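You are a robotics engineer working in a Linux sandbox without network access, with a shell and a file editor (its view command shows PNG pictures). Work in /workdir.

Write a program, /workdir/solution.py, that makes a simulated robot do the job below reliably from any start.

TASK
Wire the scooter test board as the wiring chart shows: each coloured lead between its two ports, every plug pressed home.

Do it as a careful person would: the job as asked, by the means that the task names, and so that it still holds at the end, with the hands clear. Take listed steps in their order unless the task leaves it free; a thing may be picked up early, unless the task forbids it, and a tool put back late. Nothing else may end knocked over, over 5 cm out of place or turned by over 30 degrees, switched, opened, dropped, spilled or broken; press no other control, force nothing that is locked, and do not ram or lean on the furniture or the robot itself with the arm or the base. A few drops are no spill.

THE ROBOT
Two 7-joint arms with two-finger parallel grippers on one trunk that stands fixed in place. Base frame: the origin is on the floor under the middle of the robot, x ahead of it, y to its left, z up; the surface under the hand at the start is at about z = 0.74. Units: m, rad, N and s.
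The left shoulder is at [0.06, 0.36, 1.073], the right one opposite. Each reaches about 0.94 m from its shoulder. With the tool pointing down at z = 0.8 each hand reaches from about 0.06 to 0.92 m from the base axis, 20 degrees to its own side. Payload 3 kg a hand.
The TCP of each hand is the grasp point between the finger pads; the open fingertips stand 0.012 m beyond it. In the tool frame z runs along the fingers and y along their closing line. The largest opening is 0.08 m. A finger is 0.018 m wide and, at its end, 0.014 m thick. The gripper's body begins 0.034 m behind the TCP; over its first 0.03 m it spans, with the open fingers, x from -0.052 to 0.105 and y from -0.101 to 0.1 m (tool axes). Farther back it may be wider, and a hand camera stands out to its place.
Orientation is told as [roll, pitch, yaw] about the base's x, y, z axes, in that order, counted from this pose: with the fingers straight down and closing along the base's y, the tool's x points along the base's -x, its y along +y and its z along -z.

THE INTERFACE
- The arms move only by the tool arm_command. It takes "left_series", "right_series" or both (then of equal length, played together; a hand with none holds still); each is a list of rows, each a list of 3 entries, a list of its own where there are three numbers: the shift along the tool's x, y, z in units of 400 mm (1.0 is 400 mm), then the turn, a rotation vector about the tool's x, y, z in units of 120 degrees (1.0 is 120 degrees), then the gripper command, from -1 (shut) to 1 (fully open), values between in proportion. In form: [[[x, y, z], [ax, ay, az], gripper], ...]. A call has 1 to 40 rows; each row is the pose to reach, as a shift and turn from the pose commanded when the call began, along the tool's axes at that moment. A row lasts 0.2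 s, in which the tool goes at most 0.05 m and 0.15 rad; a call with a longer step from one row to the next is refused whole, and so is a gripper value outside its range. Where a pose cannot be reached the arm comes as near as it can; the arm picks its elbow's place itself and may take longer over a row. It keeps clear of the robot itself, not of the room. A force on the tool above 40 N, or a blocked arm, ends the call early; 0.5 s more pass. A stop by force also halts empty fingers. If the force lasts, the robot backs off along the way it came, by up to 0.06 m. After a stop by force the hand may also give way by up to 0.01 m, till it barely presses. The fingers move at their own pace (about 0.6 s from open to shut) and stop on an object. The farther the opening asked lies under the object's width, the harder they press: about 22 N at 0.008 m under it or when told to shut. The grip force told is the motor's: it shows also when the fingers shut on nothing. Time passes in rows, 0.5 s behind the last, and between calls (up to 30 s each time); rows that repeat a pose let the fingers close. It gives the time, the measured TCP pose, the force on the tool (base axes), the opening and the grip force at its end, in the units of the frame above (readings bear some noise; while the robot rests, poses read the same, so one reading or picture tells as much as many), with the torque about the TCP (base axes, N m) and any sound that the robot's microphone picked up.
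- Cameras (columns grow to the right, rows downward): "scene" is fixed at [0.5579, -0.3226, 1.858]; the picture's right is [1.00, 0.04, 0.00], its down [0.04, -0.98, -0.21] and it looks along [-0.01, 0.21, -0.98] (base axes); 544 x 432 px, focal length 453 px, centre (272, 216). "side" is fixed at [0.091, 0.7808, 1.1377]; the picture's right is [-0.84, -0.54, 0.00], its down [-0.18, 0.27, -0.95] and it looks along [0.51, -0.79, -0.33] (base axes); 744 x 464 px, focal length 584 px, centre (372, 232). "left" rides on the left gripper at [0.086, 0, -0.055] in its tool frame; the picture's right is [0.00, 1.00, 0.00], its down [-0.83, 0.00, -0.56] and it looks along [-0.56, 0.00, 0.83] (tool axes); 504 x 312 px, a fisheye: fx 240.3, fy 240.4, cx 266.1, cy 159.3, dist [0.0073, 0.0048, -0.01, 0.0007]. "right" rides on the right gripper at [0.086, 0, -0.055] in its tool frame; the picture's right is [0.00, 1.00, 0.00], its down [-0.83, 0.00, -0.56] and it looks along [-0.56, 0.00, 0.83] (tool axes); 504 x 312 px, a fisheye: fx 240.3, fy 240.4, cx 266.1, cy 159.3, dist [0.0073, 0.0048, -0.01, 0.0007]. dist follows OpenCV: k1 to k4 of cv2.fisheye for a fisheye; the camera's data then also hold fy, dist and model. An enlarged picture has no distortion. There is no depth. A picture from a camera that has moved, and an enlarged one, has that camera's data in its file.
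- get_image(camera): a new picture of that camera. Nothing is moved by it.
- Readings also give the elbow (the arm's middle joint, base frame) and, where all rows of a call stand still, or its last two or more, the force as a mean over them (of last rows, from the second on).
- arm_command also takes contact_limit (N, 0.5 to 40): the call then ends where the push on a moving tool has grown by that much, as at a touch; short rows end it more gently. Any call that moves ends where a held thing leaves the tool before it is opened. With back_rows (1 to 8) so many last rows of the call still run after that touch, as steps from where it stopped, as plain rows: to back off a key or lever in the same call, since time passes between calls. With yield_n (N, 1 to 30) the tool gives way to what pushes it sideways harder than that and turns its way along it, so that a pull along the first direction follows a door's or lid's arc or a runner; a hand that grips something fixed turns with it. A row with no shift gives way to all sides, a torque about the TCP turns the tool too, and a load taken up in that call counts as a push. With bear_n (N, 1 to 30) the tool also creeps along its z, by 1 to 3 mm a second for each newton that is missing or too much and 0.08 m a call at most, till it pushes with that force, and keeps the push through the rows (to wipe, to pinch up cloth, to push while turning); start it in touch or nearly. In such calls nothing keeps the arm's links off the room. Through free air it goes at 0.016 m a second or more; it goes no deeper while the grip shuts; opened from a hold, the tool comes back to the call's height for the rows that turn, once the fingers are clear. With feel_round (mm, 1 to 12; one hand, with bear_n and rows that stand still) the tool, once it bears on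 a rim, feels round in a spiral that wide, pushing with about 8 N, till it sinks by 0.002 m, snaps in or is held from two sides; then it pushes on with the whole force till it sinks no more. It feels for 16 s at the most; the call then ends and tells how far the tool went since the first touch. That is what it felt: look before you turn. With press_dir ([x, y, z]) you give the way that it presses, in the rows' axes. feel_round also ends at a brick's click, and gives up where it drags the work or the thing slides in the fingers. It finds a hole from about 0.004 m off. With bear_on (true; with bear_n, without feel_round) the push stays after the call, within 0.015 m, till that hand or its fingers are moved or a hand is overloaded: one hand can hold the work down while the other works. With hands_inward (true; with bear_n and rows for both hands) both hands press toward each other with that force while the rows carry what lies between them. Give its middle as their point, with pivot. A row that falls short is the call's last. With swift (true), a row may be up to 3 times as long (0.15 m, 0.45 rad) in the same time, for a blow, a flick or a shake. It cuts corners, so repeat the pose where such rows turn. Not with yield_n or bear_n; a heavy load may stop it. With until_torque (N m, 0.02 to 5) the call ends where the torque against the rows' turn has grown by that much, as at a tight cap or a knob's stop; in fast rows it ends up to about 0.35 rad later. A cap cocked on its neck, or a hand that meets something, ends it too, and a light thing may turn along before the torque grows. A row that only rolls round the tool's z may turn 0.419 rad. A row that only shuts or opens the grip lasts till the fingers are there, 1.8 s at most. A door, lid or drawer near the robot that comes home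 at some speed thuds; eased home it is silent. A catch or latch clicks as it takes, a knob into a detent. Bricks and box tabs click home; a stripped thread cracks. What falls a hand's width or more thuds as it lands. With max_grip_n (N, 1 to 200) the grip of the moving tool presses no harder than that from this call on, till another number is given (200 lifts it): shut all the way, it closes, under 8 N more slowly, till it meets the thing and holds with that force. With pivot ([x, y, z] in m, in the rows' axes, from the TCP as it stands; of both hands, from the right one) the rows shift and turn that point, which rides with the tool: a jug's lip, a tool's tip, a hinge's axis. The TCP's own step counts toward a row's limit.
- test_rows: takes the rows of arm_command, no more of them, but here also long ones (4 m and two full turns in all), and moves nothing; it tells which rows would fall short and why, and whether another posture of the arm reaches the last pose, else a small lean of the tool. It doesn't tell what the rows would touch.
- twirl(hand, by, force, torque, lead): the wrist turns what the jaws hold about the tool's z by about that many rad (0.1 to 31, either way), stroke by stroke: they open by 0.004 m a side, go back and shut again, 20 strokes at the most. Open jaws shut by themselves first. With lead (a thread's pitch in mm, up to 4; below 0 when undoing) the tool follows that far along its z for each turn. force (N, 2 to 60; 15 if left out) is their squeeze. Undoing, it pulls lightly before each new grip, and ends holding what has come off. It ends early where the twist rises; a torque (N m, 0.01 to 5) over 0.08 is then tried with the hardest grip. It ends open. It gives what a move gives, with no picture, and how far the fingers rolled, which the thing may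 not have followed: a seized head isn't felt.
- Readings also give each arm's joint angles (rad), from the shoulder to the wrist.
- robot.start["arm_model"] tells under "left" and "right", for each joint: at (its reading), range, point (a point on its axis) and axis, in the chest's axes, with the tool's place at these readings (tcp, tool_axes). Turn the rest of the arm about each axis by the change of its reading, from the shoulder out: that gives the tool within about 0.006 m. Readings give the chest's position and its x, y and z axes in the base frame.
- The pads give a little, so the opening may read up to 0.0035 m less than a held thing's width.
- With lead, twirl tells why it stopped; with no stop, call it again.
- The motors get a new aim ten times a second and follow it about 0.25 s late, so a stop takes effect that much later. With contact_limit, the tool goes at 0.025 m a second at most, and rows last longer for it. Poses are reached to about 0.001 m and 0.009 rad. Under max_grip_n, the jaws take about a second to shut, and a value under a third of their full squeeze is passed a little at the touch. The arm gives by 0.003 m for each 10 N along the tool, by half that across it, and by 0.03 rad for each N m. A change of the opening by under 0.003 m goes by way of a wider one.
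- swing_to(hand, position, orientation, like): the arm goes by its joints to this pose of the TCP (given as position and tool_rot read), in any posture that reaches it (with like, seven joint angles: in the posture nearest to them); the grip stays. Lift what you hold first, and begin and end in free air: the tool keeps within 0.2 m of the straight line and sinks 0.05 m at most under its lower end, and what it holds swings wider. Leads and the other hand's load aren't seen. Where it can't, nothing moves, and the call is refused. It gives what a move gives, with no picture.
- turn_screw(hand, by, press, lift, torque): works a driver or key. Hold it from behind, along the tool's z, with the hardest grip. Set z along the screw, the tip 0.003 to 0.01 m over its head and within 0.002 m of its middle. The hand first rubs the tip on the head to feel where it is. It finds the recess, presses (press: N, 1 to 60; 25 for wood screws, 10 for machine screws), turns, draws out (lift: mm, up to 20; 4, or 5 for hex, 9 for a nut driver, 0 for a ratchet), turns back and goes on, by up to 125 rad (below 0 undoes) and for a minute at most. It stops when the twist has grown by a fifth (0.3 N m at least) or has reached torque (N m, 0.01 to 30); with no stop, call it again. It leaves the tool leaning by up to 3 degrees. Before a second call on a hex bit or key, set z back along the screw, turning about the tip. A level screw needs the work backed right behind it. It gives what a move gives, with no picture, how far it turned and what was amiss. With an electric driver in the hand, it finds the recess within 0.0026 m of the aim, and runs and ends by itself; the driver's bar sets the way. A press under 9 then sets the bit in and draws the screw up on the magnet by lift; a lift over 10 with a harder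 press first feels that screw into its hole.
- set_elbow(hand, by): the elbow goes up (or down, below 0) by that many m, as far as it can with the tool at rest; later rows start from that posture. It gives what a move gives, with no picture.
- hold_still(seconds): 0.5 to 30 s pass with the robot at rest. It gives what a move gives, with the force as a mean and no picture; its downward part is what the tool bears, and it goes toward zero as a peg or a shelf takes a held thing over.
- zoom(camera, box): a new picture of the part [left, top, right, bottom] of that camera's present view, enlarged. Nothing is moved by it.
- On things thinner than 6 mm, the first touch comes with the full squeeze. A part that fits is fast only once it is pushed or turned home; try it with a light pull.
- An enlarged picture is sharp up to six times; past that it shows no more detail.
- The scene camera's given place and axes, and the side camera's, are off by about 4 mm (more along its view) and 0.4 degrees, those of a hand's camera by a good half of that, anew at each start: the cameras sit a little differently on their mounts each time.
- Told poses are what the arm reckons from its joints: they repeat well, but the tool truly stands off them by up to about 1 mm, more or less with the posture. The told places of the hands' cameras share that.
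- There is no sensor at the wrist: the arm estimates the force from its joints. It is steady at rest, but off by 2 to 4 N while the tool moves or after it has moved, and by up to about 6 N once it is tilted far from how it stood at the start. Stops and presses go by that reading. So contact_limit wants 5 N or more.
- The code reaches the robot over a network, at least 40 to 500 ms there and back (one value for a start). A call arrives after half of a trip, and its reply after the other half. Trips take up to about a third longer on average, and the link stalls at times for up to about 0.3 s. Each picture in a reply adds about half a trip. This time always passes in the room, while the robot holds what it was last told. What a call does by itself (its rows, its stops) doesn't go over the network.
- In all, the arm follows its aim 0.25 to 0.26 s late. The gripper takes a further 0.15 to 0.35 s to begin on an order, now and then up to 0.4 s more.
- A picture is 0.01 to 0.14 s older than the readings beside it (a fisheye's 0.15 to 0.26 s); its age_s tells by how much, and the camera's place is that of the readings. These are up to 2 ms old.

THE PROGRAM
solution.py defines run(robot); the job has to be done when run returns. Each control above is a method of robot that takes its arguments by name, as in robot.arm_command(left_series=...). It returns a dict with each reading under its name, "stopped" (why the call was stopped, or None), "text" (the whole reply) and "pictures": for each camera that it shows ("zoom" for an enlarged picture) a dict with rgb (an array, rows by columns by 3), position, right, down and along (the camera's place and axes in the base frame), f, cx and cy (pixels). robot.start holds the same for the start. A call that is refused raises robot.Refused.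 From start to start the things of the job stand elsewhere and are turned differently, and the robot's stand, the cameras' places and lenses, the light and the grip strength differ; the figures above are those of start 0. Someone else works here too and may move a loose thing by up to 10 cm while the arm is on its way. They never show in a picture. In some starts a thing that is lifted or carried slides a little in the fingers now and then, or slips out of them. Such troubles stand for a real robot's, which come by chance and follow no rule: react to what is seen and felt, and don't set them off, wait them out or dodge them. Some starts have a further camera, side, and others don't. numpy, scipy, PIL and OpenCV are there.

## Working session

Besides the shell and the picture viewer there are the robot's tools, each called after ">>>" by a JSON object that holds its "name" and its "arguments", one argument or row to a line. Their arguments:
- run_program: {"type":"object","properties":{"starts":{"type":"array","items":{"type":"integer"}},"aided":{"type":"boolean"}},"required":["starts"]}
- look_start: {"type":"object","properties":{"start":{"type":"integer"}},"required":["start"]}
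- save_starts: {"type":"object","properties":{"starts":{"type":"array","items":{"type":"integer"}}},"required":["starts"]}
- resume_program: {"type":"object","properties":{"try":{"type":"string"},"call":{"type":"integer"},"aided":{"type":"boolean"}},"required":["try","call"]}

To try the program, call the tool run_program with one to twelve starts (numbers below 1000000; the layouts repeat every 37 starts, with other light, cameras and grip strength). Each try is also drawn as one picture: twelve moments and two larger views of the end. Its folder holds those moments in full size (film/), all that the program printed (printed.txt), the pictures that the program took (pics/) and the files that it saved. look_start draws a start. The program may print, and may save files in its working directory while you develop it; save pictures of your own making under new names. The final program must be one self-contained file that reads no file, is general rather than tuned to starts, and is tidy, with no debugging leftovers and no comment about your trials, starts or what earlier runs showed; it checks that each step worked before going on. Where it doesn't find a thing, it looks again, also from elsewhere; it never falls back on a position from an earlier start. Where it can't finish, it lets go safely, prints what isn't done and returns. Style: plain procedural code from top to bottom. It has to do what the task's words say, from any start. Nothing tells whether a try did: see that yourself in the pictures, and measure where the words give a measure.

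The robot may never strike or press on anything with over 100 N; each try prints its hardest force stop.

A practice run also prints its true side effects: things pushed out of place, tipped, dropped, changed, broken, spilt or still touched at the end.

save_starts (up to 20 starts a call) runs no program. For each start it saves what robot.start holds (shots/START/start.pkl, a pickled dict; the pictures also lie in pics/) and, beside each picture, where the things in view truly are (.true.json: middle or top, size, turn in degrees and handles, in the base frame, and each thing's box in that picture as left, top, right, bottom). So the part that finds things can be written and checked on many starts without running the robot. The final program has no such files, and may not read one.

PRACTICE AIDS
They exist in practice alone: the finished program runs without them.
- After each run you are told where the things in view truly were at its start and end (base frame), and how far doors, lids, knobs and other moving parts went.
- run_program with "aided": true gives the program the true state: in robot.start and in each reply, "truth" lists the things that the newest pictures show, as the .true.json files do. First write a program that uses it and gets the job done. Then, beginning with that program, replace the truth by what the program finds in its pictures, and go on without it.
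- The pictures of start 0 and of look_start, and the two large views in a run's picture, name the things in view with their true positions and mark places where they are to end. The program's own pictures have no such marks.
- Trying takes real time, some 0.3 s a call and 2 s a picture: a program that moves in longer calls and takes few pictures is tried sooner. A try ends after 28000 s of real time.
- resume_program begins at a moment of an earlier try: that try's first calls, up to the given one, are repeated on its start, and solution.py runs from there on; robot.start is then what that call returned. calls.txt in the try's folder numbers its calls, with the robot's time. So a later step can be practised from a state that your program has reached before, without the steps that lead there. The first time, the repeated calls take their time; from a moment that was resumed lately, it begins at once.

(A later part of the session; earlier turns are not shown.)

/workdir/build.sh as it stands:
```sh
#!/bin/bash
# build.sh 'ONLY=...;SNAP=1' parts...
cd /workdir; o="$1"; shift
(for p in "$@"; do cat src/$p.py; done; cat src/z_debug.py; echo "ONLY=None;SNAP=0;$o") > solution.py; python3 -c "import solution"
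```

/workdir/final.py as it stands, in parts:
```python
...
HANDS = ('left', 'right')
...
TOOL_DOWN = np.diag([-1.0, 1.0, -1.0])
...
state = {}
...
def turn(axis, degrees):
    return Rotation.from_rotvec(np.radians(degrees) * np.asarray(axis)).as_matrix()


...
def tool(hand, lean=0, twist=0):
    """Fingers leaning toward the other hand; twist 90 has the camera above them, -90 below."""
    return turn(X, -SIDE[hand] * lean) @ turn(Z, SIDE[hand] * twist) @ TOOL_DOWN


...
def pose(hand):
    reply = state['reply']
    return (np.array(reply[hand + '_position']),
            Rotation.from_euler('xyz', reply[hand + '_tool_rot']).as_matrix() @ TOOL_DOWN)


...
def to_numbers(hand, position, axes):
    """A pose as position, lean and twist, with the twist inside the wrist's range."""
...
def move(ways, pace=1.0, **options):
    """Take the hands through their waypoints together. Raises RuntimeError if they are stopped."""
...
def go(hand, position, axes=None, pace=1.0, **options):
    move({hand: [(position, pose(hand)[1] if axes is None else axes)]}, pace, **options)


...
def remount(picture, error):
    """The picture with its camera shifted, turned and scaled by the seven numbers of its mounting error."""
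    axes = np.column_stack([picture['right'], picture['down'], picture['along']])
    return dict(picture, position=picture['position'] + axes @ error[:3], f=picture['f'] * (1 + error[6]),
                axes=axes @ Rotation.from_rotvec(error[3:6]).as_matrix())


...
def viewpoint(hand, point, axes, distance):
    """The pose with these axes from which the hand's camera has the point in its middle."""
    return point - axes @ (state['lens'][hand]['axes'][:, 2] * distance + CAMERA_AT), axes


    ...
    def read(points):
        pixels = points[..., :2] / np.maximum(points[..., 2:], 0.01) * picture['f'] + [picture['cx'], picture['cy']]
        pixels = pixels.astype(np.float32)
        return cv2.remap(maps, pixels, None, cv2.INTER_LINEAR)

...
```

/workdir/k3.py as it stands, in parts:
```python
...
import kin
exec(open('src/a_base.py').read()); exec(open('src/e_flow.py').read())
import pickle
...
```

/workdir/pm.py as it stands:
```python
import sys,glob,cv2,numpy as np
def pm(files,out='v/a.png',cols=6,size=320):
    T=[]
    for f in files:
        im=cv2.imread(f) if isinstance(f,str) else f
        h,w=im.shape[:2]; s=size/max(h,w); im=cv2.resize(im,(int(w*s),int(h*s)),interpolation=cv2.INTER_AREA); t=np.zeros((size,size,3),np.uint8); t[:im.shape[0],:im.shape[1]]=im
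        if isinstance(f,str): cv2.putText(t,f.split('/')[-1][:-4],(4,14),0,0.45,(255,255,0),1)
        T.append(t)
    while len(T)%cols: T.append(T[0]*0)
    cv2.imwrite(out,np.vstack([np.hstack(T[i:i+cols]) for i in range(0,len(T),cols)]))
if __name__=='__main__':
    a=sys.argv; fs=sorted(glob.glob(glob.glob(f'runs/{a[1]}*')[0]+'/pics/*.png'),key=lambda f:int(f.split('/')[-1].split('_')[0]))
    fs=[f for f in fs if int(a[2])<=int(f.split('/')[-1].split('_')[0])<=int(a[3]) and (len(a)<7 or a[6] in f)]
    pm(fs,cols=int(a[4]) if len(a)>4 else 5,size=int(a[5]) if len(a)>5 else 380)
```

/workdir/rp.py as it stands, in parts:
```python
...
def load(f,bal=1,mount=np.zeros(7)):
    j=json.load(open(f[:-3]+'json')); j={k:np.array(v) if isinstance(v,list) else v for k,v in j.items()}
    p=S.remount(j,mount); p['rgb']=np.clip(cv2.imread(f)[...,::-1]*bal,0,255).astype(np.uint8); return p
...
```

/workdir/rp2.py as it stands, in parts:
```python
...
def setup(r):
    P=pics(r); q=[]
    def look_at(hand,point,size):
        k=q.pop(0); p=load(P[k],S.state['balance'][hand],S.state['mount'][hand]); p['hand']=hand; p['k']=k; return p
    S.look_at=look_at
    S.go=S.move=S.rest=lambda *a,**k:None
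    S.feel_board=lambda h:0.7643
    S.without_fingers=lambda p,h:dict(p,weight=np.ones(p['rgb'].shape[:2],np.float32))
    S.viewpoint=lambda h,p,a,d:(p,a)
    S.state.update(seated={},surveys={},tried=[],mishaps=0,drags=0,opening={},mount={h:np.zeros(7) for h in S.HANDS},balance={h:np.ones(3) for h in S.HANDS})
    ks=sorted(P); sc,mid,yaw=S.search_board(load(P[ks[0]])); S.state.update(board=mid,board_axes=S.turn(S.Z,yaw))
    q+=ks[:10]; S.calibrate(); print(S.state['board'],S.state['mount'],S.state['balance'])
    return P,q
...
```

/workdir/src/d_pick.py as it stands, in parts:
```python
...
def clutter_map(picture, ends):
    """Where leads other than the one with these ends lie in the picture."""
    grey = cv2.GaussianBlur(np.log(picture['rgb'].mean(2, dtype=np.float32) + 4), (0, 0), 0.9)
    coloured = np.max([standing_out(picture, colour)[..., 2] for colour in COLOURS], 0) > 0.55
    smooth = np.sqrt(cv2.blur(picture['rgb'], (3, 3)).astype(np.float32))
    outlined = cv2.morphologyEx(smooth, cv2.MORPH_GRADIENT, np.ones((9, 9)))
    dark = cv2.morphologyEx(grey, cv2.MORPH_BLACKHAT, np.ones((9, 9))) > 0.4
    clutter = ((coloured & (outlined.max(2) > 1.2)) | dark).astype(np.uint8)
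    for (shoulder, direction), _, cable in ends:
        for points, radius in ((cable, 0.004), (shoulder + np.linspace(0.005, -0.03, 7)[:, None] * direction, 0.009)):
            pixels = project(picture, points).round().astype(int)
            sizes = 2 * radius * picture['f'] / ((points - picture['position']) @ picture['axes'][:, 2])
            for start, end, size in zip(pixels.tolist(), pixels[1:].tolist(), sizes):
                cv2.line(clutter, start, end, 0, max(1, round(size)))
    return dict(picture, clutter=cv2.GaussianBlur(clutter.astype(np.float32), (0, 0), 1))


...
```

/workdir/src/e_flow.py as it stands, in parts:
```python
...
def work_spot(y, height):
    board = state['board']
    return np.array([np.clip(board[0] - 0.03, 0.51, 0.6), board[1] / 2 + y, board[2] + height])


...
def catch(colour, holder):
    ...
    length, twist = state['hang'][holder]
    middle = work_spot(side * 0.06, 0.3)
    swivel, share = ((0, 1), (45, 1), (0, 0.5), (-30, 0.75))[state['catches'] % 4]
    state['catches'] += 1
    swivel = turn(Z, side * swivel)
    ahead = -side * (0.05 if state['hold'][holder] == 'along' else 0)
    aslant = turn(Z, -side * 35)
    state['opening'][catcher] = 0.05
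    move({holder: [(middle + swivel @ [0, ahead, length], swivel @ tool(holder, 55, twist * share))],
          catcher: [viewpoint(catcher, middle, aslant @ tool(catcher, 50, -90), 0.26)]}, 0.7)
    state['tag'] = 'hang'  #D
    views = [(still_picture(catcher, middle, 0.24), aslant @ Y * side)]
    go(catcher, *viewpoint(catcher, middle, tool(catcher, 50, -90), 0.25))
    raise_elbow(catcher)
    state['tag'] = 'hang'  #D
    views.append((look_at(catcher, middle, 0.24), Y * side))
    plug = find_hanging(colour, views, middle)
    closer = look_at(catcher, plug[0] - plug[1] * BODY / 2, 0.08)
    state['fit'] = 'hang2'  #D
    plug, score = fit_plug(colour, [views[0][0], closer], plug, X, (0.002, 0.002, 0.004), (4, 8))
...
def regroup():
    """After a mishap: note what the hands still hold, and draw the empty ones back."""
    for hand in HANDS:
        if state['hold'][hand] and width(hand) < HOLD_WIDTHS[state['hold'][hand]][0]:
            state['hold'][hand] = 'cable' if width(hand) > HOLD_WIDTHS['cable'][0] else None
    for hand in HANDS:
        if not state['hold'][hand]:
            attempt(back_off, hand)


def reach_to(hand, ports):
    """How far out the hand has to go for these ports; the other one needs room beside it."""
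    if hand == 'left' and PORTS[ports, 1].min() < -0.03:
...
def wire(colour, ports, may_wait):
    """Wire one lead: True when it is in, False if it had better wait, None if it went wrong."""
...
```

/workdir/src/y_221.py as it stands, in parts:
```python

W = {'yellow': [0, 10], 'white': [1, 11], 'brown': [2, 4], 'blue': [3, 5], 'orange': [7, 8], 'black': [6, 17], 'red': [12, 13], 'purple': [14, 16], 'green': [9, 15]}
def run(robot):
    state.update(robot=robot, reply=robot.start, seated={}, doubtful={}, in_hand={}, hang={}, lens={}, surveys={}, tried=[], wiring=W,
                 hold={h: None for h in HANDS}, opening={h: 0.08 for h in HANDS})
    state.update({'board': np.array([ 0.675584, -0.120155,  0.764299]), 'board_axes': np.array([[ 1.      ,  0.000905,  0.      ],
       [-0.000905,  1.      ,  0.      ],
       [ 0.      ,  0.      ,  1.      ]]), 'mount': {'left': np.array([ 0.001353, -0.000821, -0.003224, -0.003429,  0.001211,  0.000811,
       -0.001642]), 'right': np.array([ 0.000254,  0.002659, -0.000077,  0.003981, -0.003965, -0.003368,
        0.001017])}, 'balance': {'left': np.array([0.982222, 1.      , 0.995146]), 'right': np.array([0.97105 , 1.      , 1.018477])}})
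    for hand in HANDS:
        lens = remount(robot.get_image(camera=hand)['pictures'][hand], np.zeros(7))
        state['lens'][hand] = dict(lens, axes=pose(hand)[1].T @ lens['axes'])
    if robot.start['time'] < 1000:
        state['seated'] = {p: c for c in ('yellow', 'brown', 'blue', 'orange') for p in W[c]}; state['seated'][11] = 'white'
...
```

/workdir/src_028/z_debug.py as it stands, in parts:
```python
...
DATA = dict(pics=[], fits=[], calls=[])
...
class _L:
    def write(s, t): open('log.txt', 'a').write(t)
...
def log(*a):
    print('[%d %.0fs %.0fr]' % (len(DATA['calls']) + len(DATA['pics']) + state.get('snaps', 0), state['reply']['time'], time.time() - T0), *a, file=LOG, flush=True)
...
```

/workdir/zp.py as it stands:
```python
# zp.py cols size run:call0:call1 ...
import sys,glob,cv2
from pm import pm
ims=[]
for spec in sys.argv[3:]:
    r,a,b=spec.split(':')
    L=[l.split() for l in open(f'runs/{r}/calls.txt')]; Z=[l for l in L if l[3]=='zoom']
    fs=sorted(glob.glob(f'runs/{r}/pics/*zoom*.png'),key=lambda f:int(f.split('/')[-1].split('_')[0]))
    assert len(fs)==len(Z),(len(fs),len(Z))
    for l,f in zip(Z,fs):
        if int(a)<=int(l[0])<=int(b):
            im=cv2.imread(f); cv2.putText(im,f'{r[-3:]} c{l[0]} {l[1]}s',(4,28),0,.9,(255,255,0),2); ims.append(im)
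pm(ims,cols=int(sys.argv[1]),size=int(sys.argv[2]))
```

View /workdir/v/a.png

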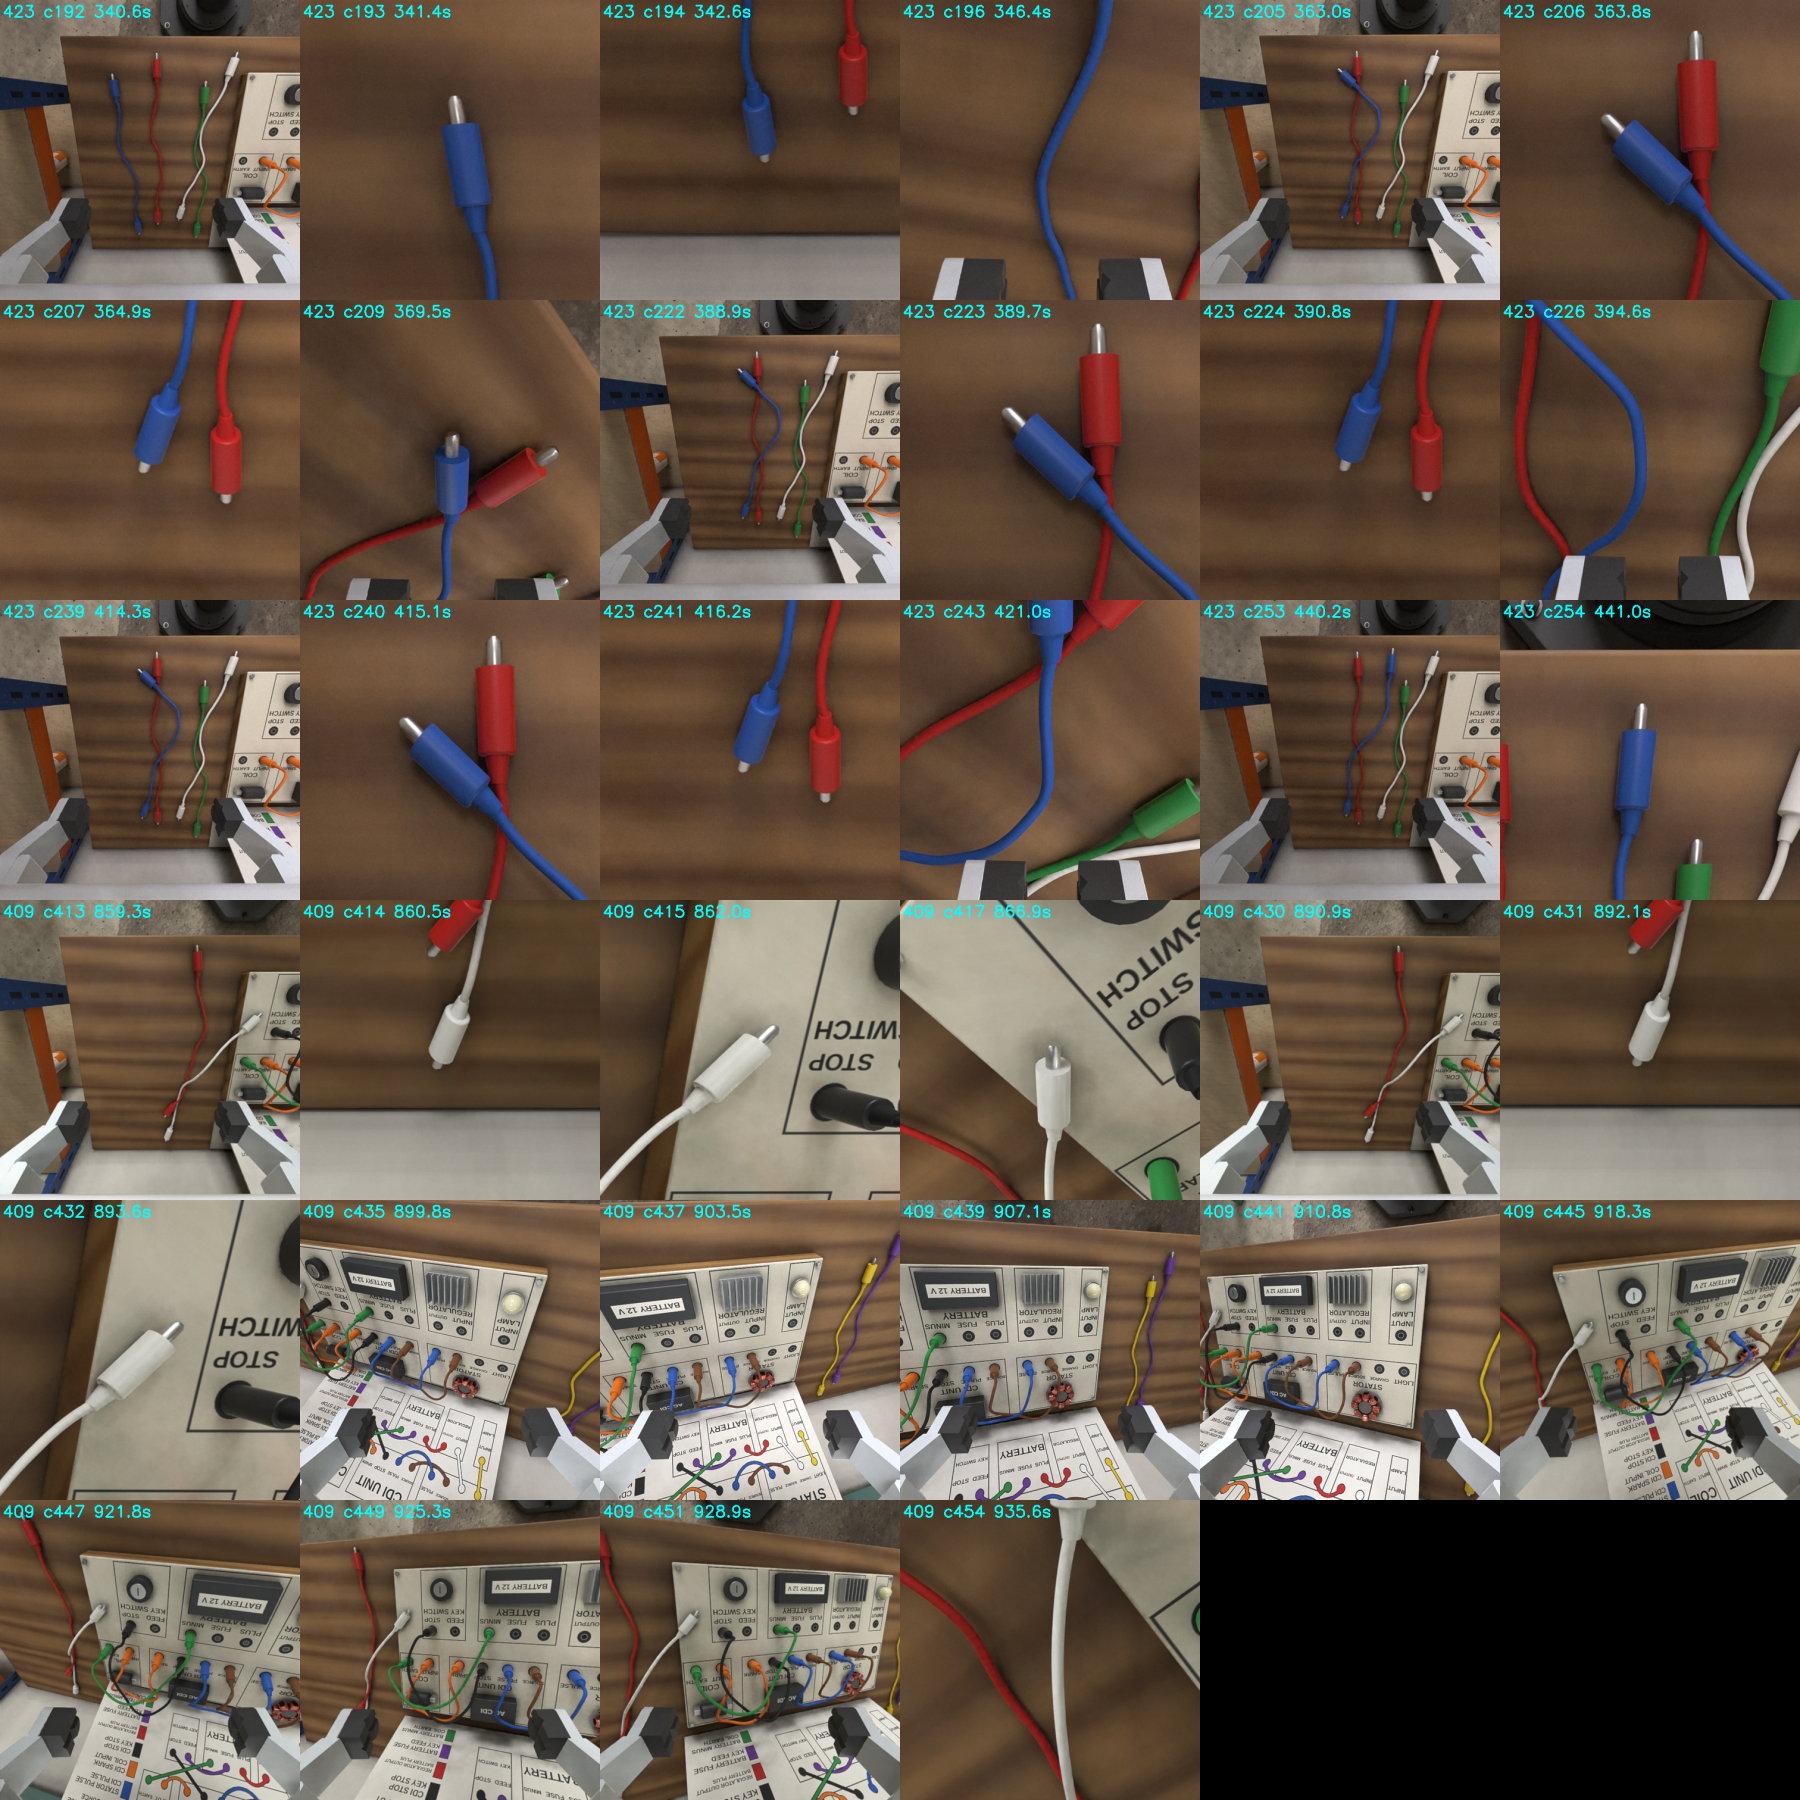

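```bash
cd /workdir && python3 zp.py 6 300 032_start7412:483:545 032_start7421:478:522
```

```text
(no output)
```

View /workdir/v/a.png

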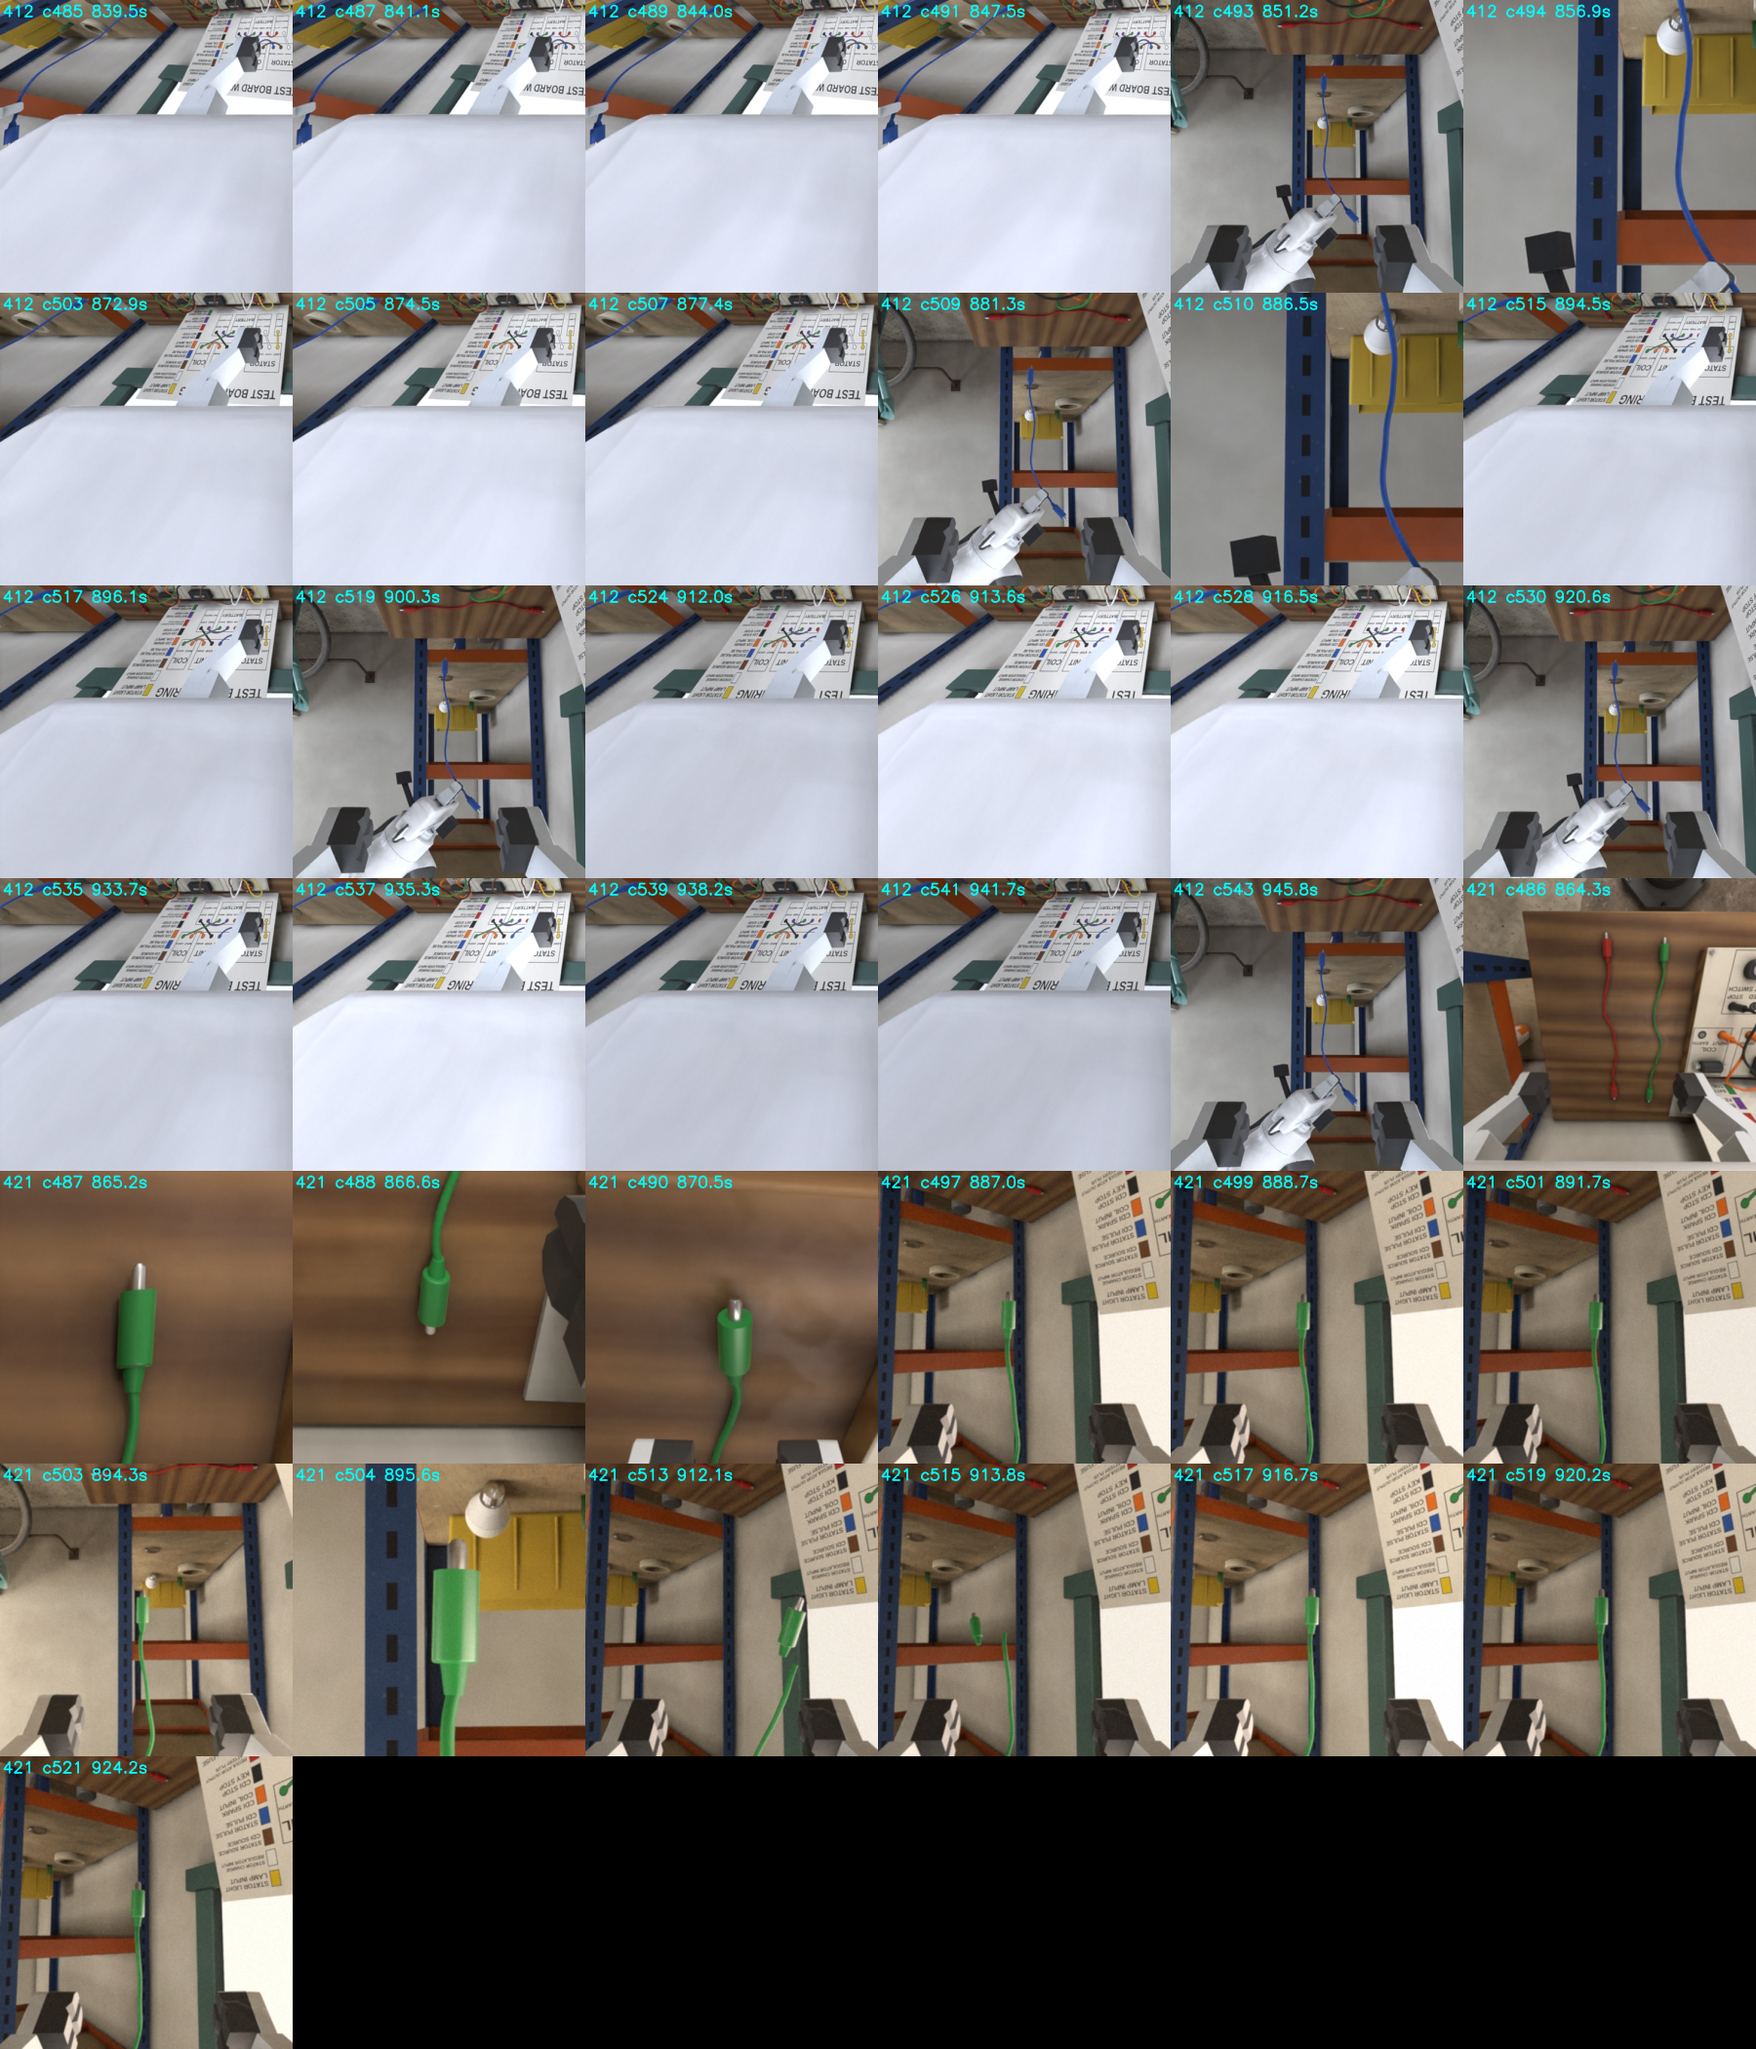

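```bash
cd /workdir && cp -r src src_032 && sed -n '476,486p' runs/032_start7412/calls.txt && python3 - <<'P'
p='src/e_flow.py'; s=open(p).read()
old=s[s.index("    move({holder: [(middle + swivel @ [0, ahead, length]"):s.index("    state['tag'] = 'hang'  #D\n    views = [(still")]
new='''    high = middle + swivel @ [0, ahead, length]
    move({holder: [(high, swivel @ tool(holder, 55, twist * share))],
          catcher: [viewpoint(catcher, middle, aslant @ tool(catcher, 50, -90), 0.26)]}, 0.7)
    if np.linalg.norm(pose(holder)[0] - high) > 0.05:
        go(holder, pose(holder)[0], TOOL_DOWN, 0.7)
        raise RuntimeError(f'the {holder} hand does not reach its aim')
'''
s=s.replace(old,new); open(p,'w').write(s)
from rp2 import *
P,q=setup('032_start7412')
d={k:S.state[k] for k in ('board','board_axes','mount','balance')}
np.set_printoptions(precision=6,suppress=True)
txt=repr(d).replace('array','np.array').replace('dtype=float32','dtype=np.float32')
open('src/y_7412.py','w').write('''

W = {'yellow': [0, 10], 'white': [1, 11], 'brown': [2, 4], 'blue': [3, 5], 'orange': [7, 8], 'black': [6, 17], 'red': [12, 13], 'purple': [14, 16], 'green': [9, 15]}
_command = command
def command(**a):
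    r = _command(**a)
    if len(DATA['calls']) < 16:
        log('cmd', [(k, len(v)) for k, v in a.items() if 'series' in k], *[(h, r[h + '_position'], r[h + '_tool_rot'], r[h + '_joint angles']) for h in HANDS], r['stopped'])
    return r
def run(robot):
    state.update(robot=robot, reply=robot.start, seated={}, doubtful={}, in_hand={}, hang={}, lens={}, surveys={}, tried=[], wiring=W,
                 hold={h: None for h in HANDS}, opening={h: 0.08 for h in HANDS})
    state.update('''+txt+''')
    for hand in HANDS:
        lens = remount(robot.get_image(camera=hand)['pictures'][hand], np.zeros(7))
        state['lens'][hand] = dict(lens, axes=pose(hand)[1].T @ lens['axes'])
    log(robot.start['text']); log([j['range'] for j in robot.start.get('arm_model', {}).get('right', {}).get('joints', [])])
    state['seated'] = {p: c for c in ('yellow', 'brown', 'white', 'orange', 'black', 'green') for p in W[c]}
    state['hold']['right'] = 'cable'; state['opening'].update(right=0)
    state['hang']['right'] = (0.26, 90 * np.sign((turn(Y, 50) @ pose('right')[1])[0, 0])); log(state['hang'], to_numbers('right', *pose('right')))
    wire('blue', W['blue'], False)
''')
P
python3 -c "
import pickle,glob
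d=pickle.load(open(sorted(glob.glob('shots/*/start.pkl'))[0],'rb')); m=d['arm_model']['right']; print(type(m), str(m)[:900])"
./build.sh "ONLY=None;SNAP=0;CAP=6000" a_base b_board c_plug d_pick e_flow y_7412
```

```text
476 821.9 s zoom
477 825.5 s arm_command
478 825.9 s zoom
479 827.2 s arm_command
480 828.4 s arm_command
481 831.3 s arm_command
482 832.7 s arm_command
483 837.6 s arm_command
484 839.0 s arm_command
485 839.5 s zoom
486 840.6 s hold_still
[ 0.5747 -0.0702  0.7643] {'left': array([ 0.0036, -0.0016,  0.0001,  0.0021, -0.0027,  0.0025, -0.0002]), 'right': array([ 0.0014,  0.0028, -0.0037,  0.0029,  0.003 , -0.0014, -0.001 ])} {'left': array([1.0369, 1.    , 0.9503]), 'right': array([0.9967, 1.    , 0.9833])}
<class 'dict'> {'at': [0.10873, -0.42272, 0.13247, 2.48168, 0.06021, 1.07931, 0.19792], 'range': [[-2.86234, 2.86234], [-1.72788, 1.72788], [-2.86234, 2.86234], [0.10472, 3.03687], [-2.86234, 2.86234], [-0.57596, 3.12414], [-3.64774, 2.07694]], 'point': [[0.06, -0.36, 0.0], [0.06, -0.36, 0.0], [-0.0689, -0.3741, 0.2882], [0.0041, -0.3551, 0.3217], [0.373, -0.2749, 0.2134], [0.373, -0.2749, 0.2134], [0.4593, -0.2574, 0.1065]], 'axis': [[0.0, 0.0, 1.0], [-0.1085, 0.9941, 0.0], [-0.4078, -0.0445, 0.912], [-0.2273, 0.9723, -0.0542], [0.8643, 0.1758, -0.4713], [-0.1999, 0.9798, -0.0011], [0.001, -0.001, -1.0]], 'slides': [False, False, False, False, False, False, False], 'tcp': [0.4594, -0.2575, 0.0065], 'tool_axes': [[-1.0, -0.0034, -0.001], [-0.0034, 1.0, -0.001], [0.001, -0.001, -1.0]]}
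```

```bash
cd /workdir && sed -i "s/; log(\[j\['range'\].*$//" src/y_7412.py && grep -n "robot.start\['text'\]" src/y_7412.py && ./build.sh "ONLY=None;SNAP=0;CAP=6000" a_base b_board c_plug d_pick e_flow y_7412; diff -r src src_032 | head -30; ls -d runs/03[3-9]* 2>/dev/null
```

```text
19:    log(robot.start['text'])
diff -r src/e_flow.py src_032/e_flow.py
142,143c142
<     high = middle + swivel @ [0, ahead, length]
<     move({holder: [(high, swivel @ tool(holder, 55, twist * share))],
---
>     move({holder: [(middle + swivel @ [0, ahead, length], swivel @ tool(holder, 55, twist * share))],
145,147d143
<     if np.linalg.norm(pose(holder)[0] - high) > 0.05:
<         go(holder, pose(holder)[0], TOOL_DOWN, 0.7)
<         raise RuntimeError(f'the {holder} hand does not reach its aim')
Only in src: y_7412.py
```

>>> {"name": "resume_program", "arguments": {
  "try": "032_start7412",
  "call": 483
}}

```text
start 7412: the program crashed; ended at 867 s after 27 calls; force stops 0; side effects: tb blue lead is still touched; picture: runs/033_start7412/film.png
truly, at the start (base frame, m): orange patch lead middle [0.612, 0.189, 0.743]; orange plug middle [0.464, 0.191, 0.746], turned -91.0 degrees; orange plug middle [0.759, 0.187, 0.746], turned -91.0 degrees; yellow patch lead middle [0.606, 0.234, 0.743]; yellow plug middle [0.458, 0.239, 0.746], turned -92.0 degrees; yellow plug middle [0.753, 0.23, 0.746], turned -92.0 degrees; purple patch lead middle [0.608, 0.282, 0.743]; purple plug middle [0.46, 0.283, 0.746], turned -90.0 degrees; purple plug middle [0.755, 0.281, 0.746], turned -90.0 degrees; brown patch lead middle [0.614, 0.315, 0.743]; brown plug middle [0.467, 0.315, 0.746], turned -90.0 degrees; brown plug middle [0.761, 0.315, 0.746],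 turned -90.0 degrees; black patch lead middle [0.626, 0.373, 0.743]; black plug middle [0.479, 0.377, 0.746], turned -91.0 degrees; black plug middle [0.773, 0.37, 0.746], turned -91.0 degrees; green patch lead middle [0.606, -0.326, 0.743]
truly, at the end (base frame, m): orange patch lead middle [0.643, -0.196, 0.811]; orange plug middle [0.602, -0.214, 0.777], turned -86.0 degrees; orange plug middle [0.602, -0.163, 0.777], turned -103.0 degrees; yellow patch lead middle [0.609, 0.099, 0.818]; yellow plug middle [0.548, 0.102, 0.777], turned -85.0 degrees; yellow plug middle [0.602, 0.11, 0.777], turned -102.0 degrees; purple patch lead middle [0.608, 0.283, 0.743]; purple plug middle [0.46, 0.283, 0.746], turned -90.0 degrees; purple plug middle [0.755, 0.282, 0.747], turned -90.0 degrees; brown patch lead middle [0.642, -0.014, 0.812]; brown plug middle [0.602, -0.052, 0.777], turned -87.0 degrees; brown plug middle [0.602, 0.036, 0.777], turned -103.0 degrees; black patch lead middle [0.612, -0.18, 0.825]; black plug middle [0.548, -0.208, 0.777], turned -86.0 degrees; black plug middle [0.602, -0.126, 0.777], turned -103.0 degrees; green patch lead middle [0.609, -0.182, 0.821]
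next_step: the right hand does not reach its aim
next_step: the right hand does not reach its aim
next_step: the right hand does not reach its aim
next_step: the right hand does not reach its aim
next_step: the right hand does not reach its aim
Traceback (most recent call last):
  File "solution.py", line 1585, in run
    _run(robot)
    ~~~~^^^^^^^
  File "solution.py", line 1543, in run
    wire('blue', W['blue'], False)
    ~~~~^^^^^^^^^^^^^^^^^^^^^^^^^^
  File "solution.py", line 1422, in wire
    attempt(put_aside, ports)
    ~~~~~~~^^^^^^^^^^^^^^^^^^
  File "solution.py", line 1591, in attempt
    return _attempt(step, *a)
  File "solution.py", line 1326, in attempt
    return step(*arguments) is not False
           ~~~~^^^^^^^^^^^^
  File "solution.py", line 1398, in put_aside
    lay_down(hand)
    ~~~~~~~~^^^^^^
  File "solution.py", line 980, in lay_down
    picture = clutter_map(state['surveys'][AREAS[HANDS.index(hand)]], [])
                          ~~~~~~~~~~~~~~~~^^^^^^^^^^^^^^^^^^^^^^^^^^
KeyError: ('right', (0.02, -0.35, -0.024), 15)
```

```bash
cd /workdir; cut -c1-520 runs/033_start7412/log.txt | head -48
```

```text
[0 838s 1383r] time: 837.6
left_position: [0.434, 0.2607, 1.0838]
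left_tool_rot: [-0.003, 0.0, 0.002]
left_force: [2.8, 1.3, 1.2]
left_ft_torque: [-0.21, 0.2, 0.06]
left_width: 0.0297
left_grip_force: 0.1
left_joint angles: [0.049, -0.517, 0.19, 2.541, 0.108, 1.112, 0.169]
left_elbow: [-0.026, 0.3488, 1.3879]
right_position: [0.5837, -0.4181, 1.1138]
right_tool_rot: [-0.119, -0.866, 0.155]
right_force: [0.8, -1.2, 0.7]
right_ft_torque: [0.13, 0.16, 0.0]
right_width: 0.0022
right_grip_force: 40.5
right_joint angles: [-1.353, -0.264, 0.901, 2.321, -1.759, -0.499, 1.538]
right_elbow: [0.116, -0.3142, 1.3908]
right joints allow a turn about the tool's z of: [0.524, -6.109]
chest position: [0.0, -0.0001, 1.0728]
chest axes: [[1.0, 0.0, 0.0], [0.0, 1.0, 0.0], [0.0, 0.0, 1.0]]
[0 838s 1383r] {'right': (0.26, np.float64(-90.0))} [ 0.5837 -0.4181  1.1138 -0.0006 -0.872   0.0999]
[0 838s 1383r] step blue {'left': None, 'right': 'cable'} [3, 5]
[1 839s 1386r]     None ['right hand out of reach, approached as far as the arm can: row 4 (row 4: joint 6, 7 at its end (1 is at the shoulder); short by 0.022 m and 0.087 rad)'] ('left', [0.4376, 0.2191, 1.0916], [2.5, 1.0, -0.7], 0.0498, [0.148, -0.539, 0.159, 2.574, 0.22, 0.99, 0.005]) ('right', [0.5789, -0.3764, 1.14], [-0.8, -0.7, -1.2], 0.0022, [-1.018, -0.141, 0.724, 2.072, -2.368, -0.569, 2.053])
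[1 839s 1386r] cmd [('right_series', 19), ('left_series', 19)] ('left', [0.4376, 0.2191, 1.0916], [-0.115, -0.11, -0.168], [0.148, -0.539, 0.159, 2.574, 0.22, 0.99, 0.005]) ('right', [0.5789, -0.3764, 1.14], [-0.126, -0.77, 0.342], [-1.018, -0.141, 0.724, 2.072, -2.368, -0.569, 2.053]) None
[2 840s 1388r]     None ['right hand out of reach, approached as far as the arm can: row 2 (row 2: joint 6, 7 at its end (1 is at the shoulder); short by 0.002 m and 0.105 rad)'] ('right', [0.5785, -0.3766, 1.1387], [-0.5, -1.8, -0.8], 0.0022, [-1.023, -0.134, 0.735, 2.066, -2.388, -0.572, 2.072])
[2 840s 1388r] cmd [('right_series', 11)] ('left', [0.4376, 0.2192, 1.0915], [-0.117, -0.11, -0.167], [0.148, -0.539, 0.159, 2.574, 0.22, 0.988, 0.005]) ('right', [0.5785, -0.3766, 1.1387], [-0.119, -0.763, 0.337], [-1.023, -0.134, 0.735, 2.066, -2.388, -0.572, 2.072]) None
[2 840s 1388r] MISHAP blue the right hand does not reach its aim
[3 841s 1389r] cmd [('left_series', 2)] ('left', [0.4377, 0.2192, 1.0915], [-0.117, -0.11, -0.167], [0.148, -0.539, 0.159, 2.574, 0.22, 0.988, 0.005]) ('right', [0.5786, -0.3766, 1.1387], [-0.119, -0.763, 0.337], [-1.023, -0.134, 0.735, 2.066, -2.386, -0.572, 2.072]) None
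[4 843s 1392r] cmd [('left_series', 5)] ('left', [0.4299, 0.2302, 1.1701], [-0.117, -0.11, -0.167], [0.138, -0.616, 0.126, 2.429, 0.192, 1.211, 0.014]) ('right', [0.5786, -0.3766, 1.1387], [-0.119, -0.763, 0.337], [-1.023, -0.134, 0.735, 2.066, -2.386, -0.572, 2.07]) None
[5 844s 1395r] cmd [('left_series', 4)] ('left', [0.4354, 0.2598, 1.0847], [-0.003, -0.005, -0.003], [0.056, -0.515, 0.185, 2.539, 0.105, 1.105, 0.169]) ('right', [0.5784, -0.3768, 1.1388], [-0.119, -0.763, 0.337], [-1.023, -0.134, 0.735, 2.066, -2.386, -0.572, 2.072]) None
[5 844s 1395r] step blue {'left': None, 'right': 'cable'} [3, 5]
[6 845s 1397r]     None ['right hand out of reach, approached as far as the arm can: row 2 (row 2: joint 6, 7 at its end (1 is at the shoulder); short by 0.02 m and 0.035 rad)'] ('left', [0.4368, 0.2409, 1.0873], [3.6, -0.1, -0.7], 0.0498, [0.101, -0.525, 0.173, 2.555, 0.152, 1.052, 0.098]) ('right', [0.5776, -0.3685, 1.1422], [1.7, -2.1, -1.2], 0.0022, [-1.011, -0.152, 0.731, 2.073, -2.368, -0.574, 2.061])
[6 845s 1397r] cmd [('right_series', 16), ('left_series', 16)] ('left', [0.4368, 0.2409, 1.0873], [-0.054, -0.049, -0.082], [0.101, -0.525, 0.173, 2.555, 0.152, 1.052, 0.098]) ('right', [0.5776, -0.3685, 1.1422], [-0.126, -0.77, 0.351], [-1.011, -0.152, 0.731, 2.073, -2.368, -0.574, 2.061]) None
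[7 846s 1399r]     None ['right hand out of reach, approached as far as the arm can: row 2 (row 2: joint 6, 7 at its end (1 is at the shoulder); short by 0.002 m and 0.105 rad)'] ('right', [0.5774, -0.3686, 1.1402], [1.6, -2.8, 0.4], 0.0022, [-1.009, -0.15, 0.728, 2.079, -2.363, -0.569, 2.054])
[7 846s 1399r] cmd [('right_series', 11)] ('left', [0.4368, 0.241, 1.0874], [-0.056, -0.05, -0.08], [0.099, -0.527, 0.173, 2.555, 0.154, 1.052, 0.098]) ('right', [0.5774, -0.3686, 1.1402], [-0.126, -0.77, 0.351], [-1.009, -0.15, 0.728, 2.079, -2.363, -0.569, 2.054]) None
[7 846s 1399r] MISHAP blue the right hand does not reach its aim
[8 847s 1401r] cmd [('left_series', 2)] ('left', [0.4368, 0.241, 1.0873], [-0.056, -0.05, -0.08], [0.099, -0.527, 0.173, 2.555, 0.154, 1.052, 0.098]) ('right', [0.5774, -0.3686, 1.1403], [-0.126, -0.77, 0.351], [-1.009, -0.15, 0.728, 2.079, -2.363, -0.569, 2.054]) None
[9 849s 1404r] cmd [('left_series', 5)] ('left', [0.4331, 0.2462, 1.1677], [-0.056, -0.05, -0.08], [0.094, -0.583, 0.148, 2.393, 0.134, 1.271, 0.101]) ('right', [0.5774, -0.3686, 1.1403], [-0.126, -0.77, 0.351], [-1.009, -0.15, 0.728, 2.079, -2.363, -0.569, 2.054]) None
[10 850s 1406r] cmd [('left_series', 4)] ('left', [0.4345, 0.2593, 1.0837], [0.0, 0.006, -0.004], [0.061, -0.51, 0.183, 2.536, 0.101, 1.115, 0.175]) ('right', [0.5773, -0.3687, 1.1403], [-0.126, -0.77, 0.351], [-1.009, -0.15, 0.728, 2.079, -2.363, -0.569, 2.054]) None
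[10 850s 1406r] step blue {'left': None, 'right': 'cable'} [3, 5]
[11 851s 1408r]     None ['right hand out of reach, approached as far as the arm can: row 1 (row 1: joint 6, 7 at its end (1 is at the shoulder); short by 0.007 m and 0.017 rad)'] ('left', [0.435, 0.2534, 1.0848], [2.2, 1.2, 1.3], 0.0498, [0.075, -0.518, 0.18, 2.546, 0.115, 1.091, 0.154]) ('right', [0.5768, -0.366, 1.1411], [1.3, -1.9, -1.2], 0.0022, [-1.005, -0.148, 0.728, 2.077, -2.36, -0.579, 2.051])
[11 851s 1408r] cmd [('right_series', 16), ('left_series', 16)] ('left', [0.435, 0.2534, 1.0848], [-0.017, -0.016, -0.026], [0.075, -0.518, 0.18, 2.546, 0.115, 1.091, 0.154]) ('right', [0.5768, -0.366, 1.1411], [-0.116, -0.768, 0.353], [-1.005, -0.148, 0.728, 2.077, -2.36, -0.579, 2.051]) None
[12 852s 1410r]     None ['right hand out of reach, approached as far as the arm can: row 2 (row 2: joint 6, 7 at its end (1 is at the shoulder); short by 0.002 m and 0.105 rad)'] ('right', [0.5766, -0.366, 1.1389], [2.1, -2.2, -1.1], 0.0022, [-1.004, -0.147, 0.724, 2.082, -2.354, -0.574, 2.042])
[12 852s 1410r] cmd [('right_series', 11)] ('left', [0.4349, 0.2535, 1.0847], [-0.017, -0.016, -0.026], [0.075, -0.518, 0.18, 2.546, 0.115, 1.091, 0.154]) ('right', [0.5766, -0.366, 1.1389], [-0.116, -0.768, 0.353], [-1.004, -0.147, 0.724, 2.082, -2.354, -0.574, 2.042]) None
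[12 852s 1410r] MISHAP blue the right hand does not reach its aim
[13 853s 1412r] cmd [('left_series', 2)] ('left', [0.4349, 0.2536, 1.0847], [-0.017, -0.016, -0.026], [0.075, -0.518, 0.18, 2.546, 0.115, 1.091, 0.154]) ('right', [0.5766, -0.366, 1.139], [-0.116, -0.768, 0.353], [-1.004, -0.147, 0.724, 2.082, -2.354, -0.574, 2.042]) None
[14 854s 1415r] cmd [('left_series', 5)] ('left', [0.4335, 0.2548, 1.165], [-0.016, -0.016, -0.026], [0.072, -0.564, 0.161, 2.374, 0.101, 1.307, 0.155]) ('right', [0.5766, -0.366, 1.139], [-0.116, -0.768, 0.353], [-1.004, -0.147, 0.724, 2.082, -2.354, -0.574, 2.042]) None
[15 856s 1417r] cmd [('left_series', 4)] ('left', [0.4347, 0.2599, 1.0837], [-0.003, 0.002, -0.002], [0.065, -0.51, 0.178, 2.538, 0.101, 1.112, 0.175]) ('right', [0.5765, -0.366, 1.1391], [-0.116, -0.768, 0.353], [-1.004, -0.147, 0.724, 2.082, -2.354, -0.574, 2.042]) None
```

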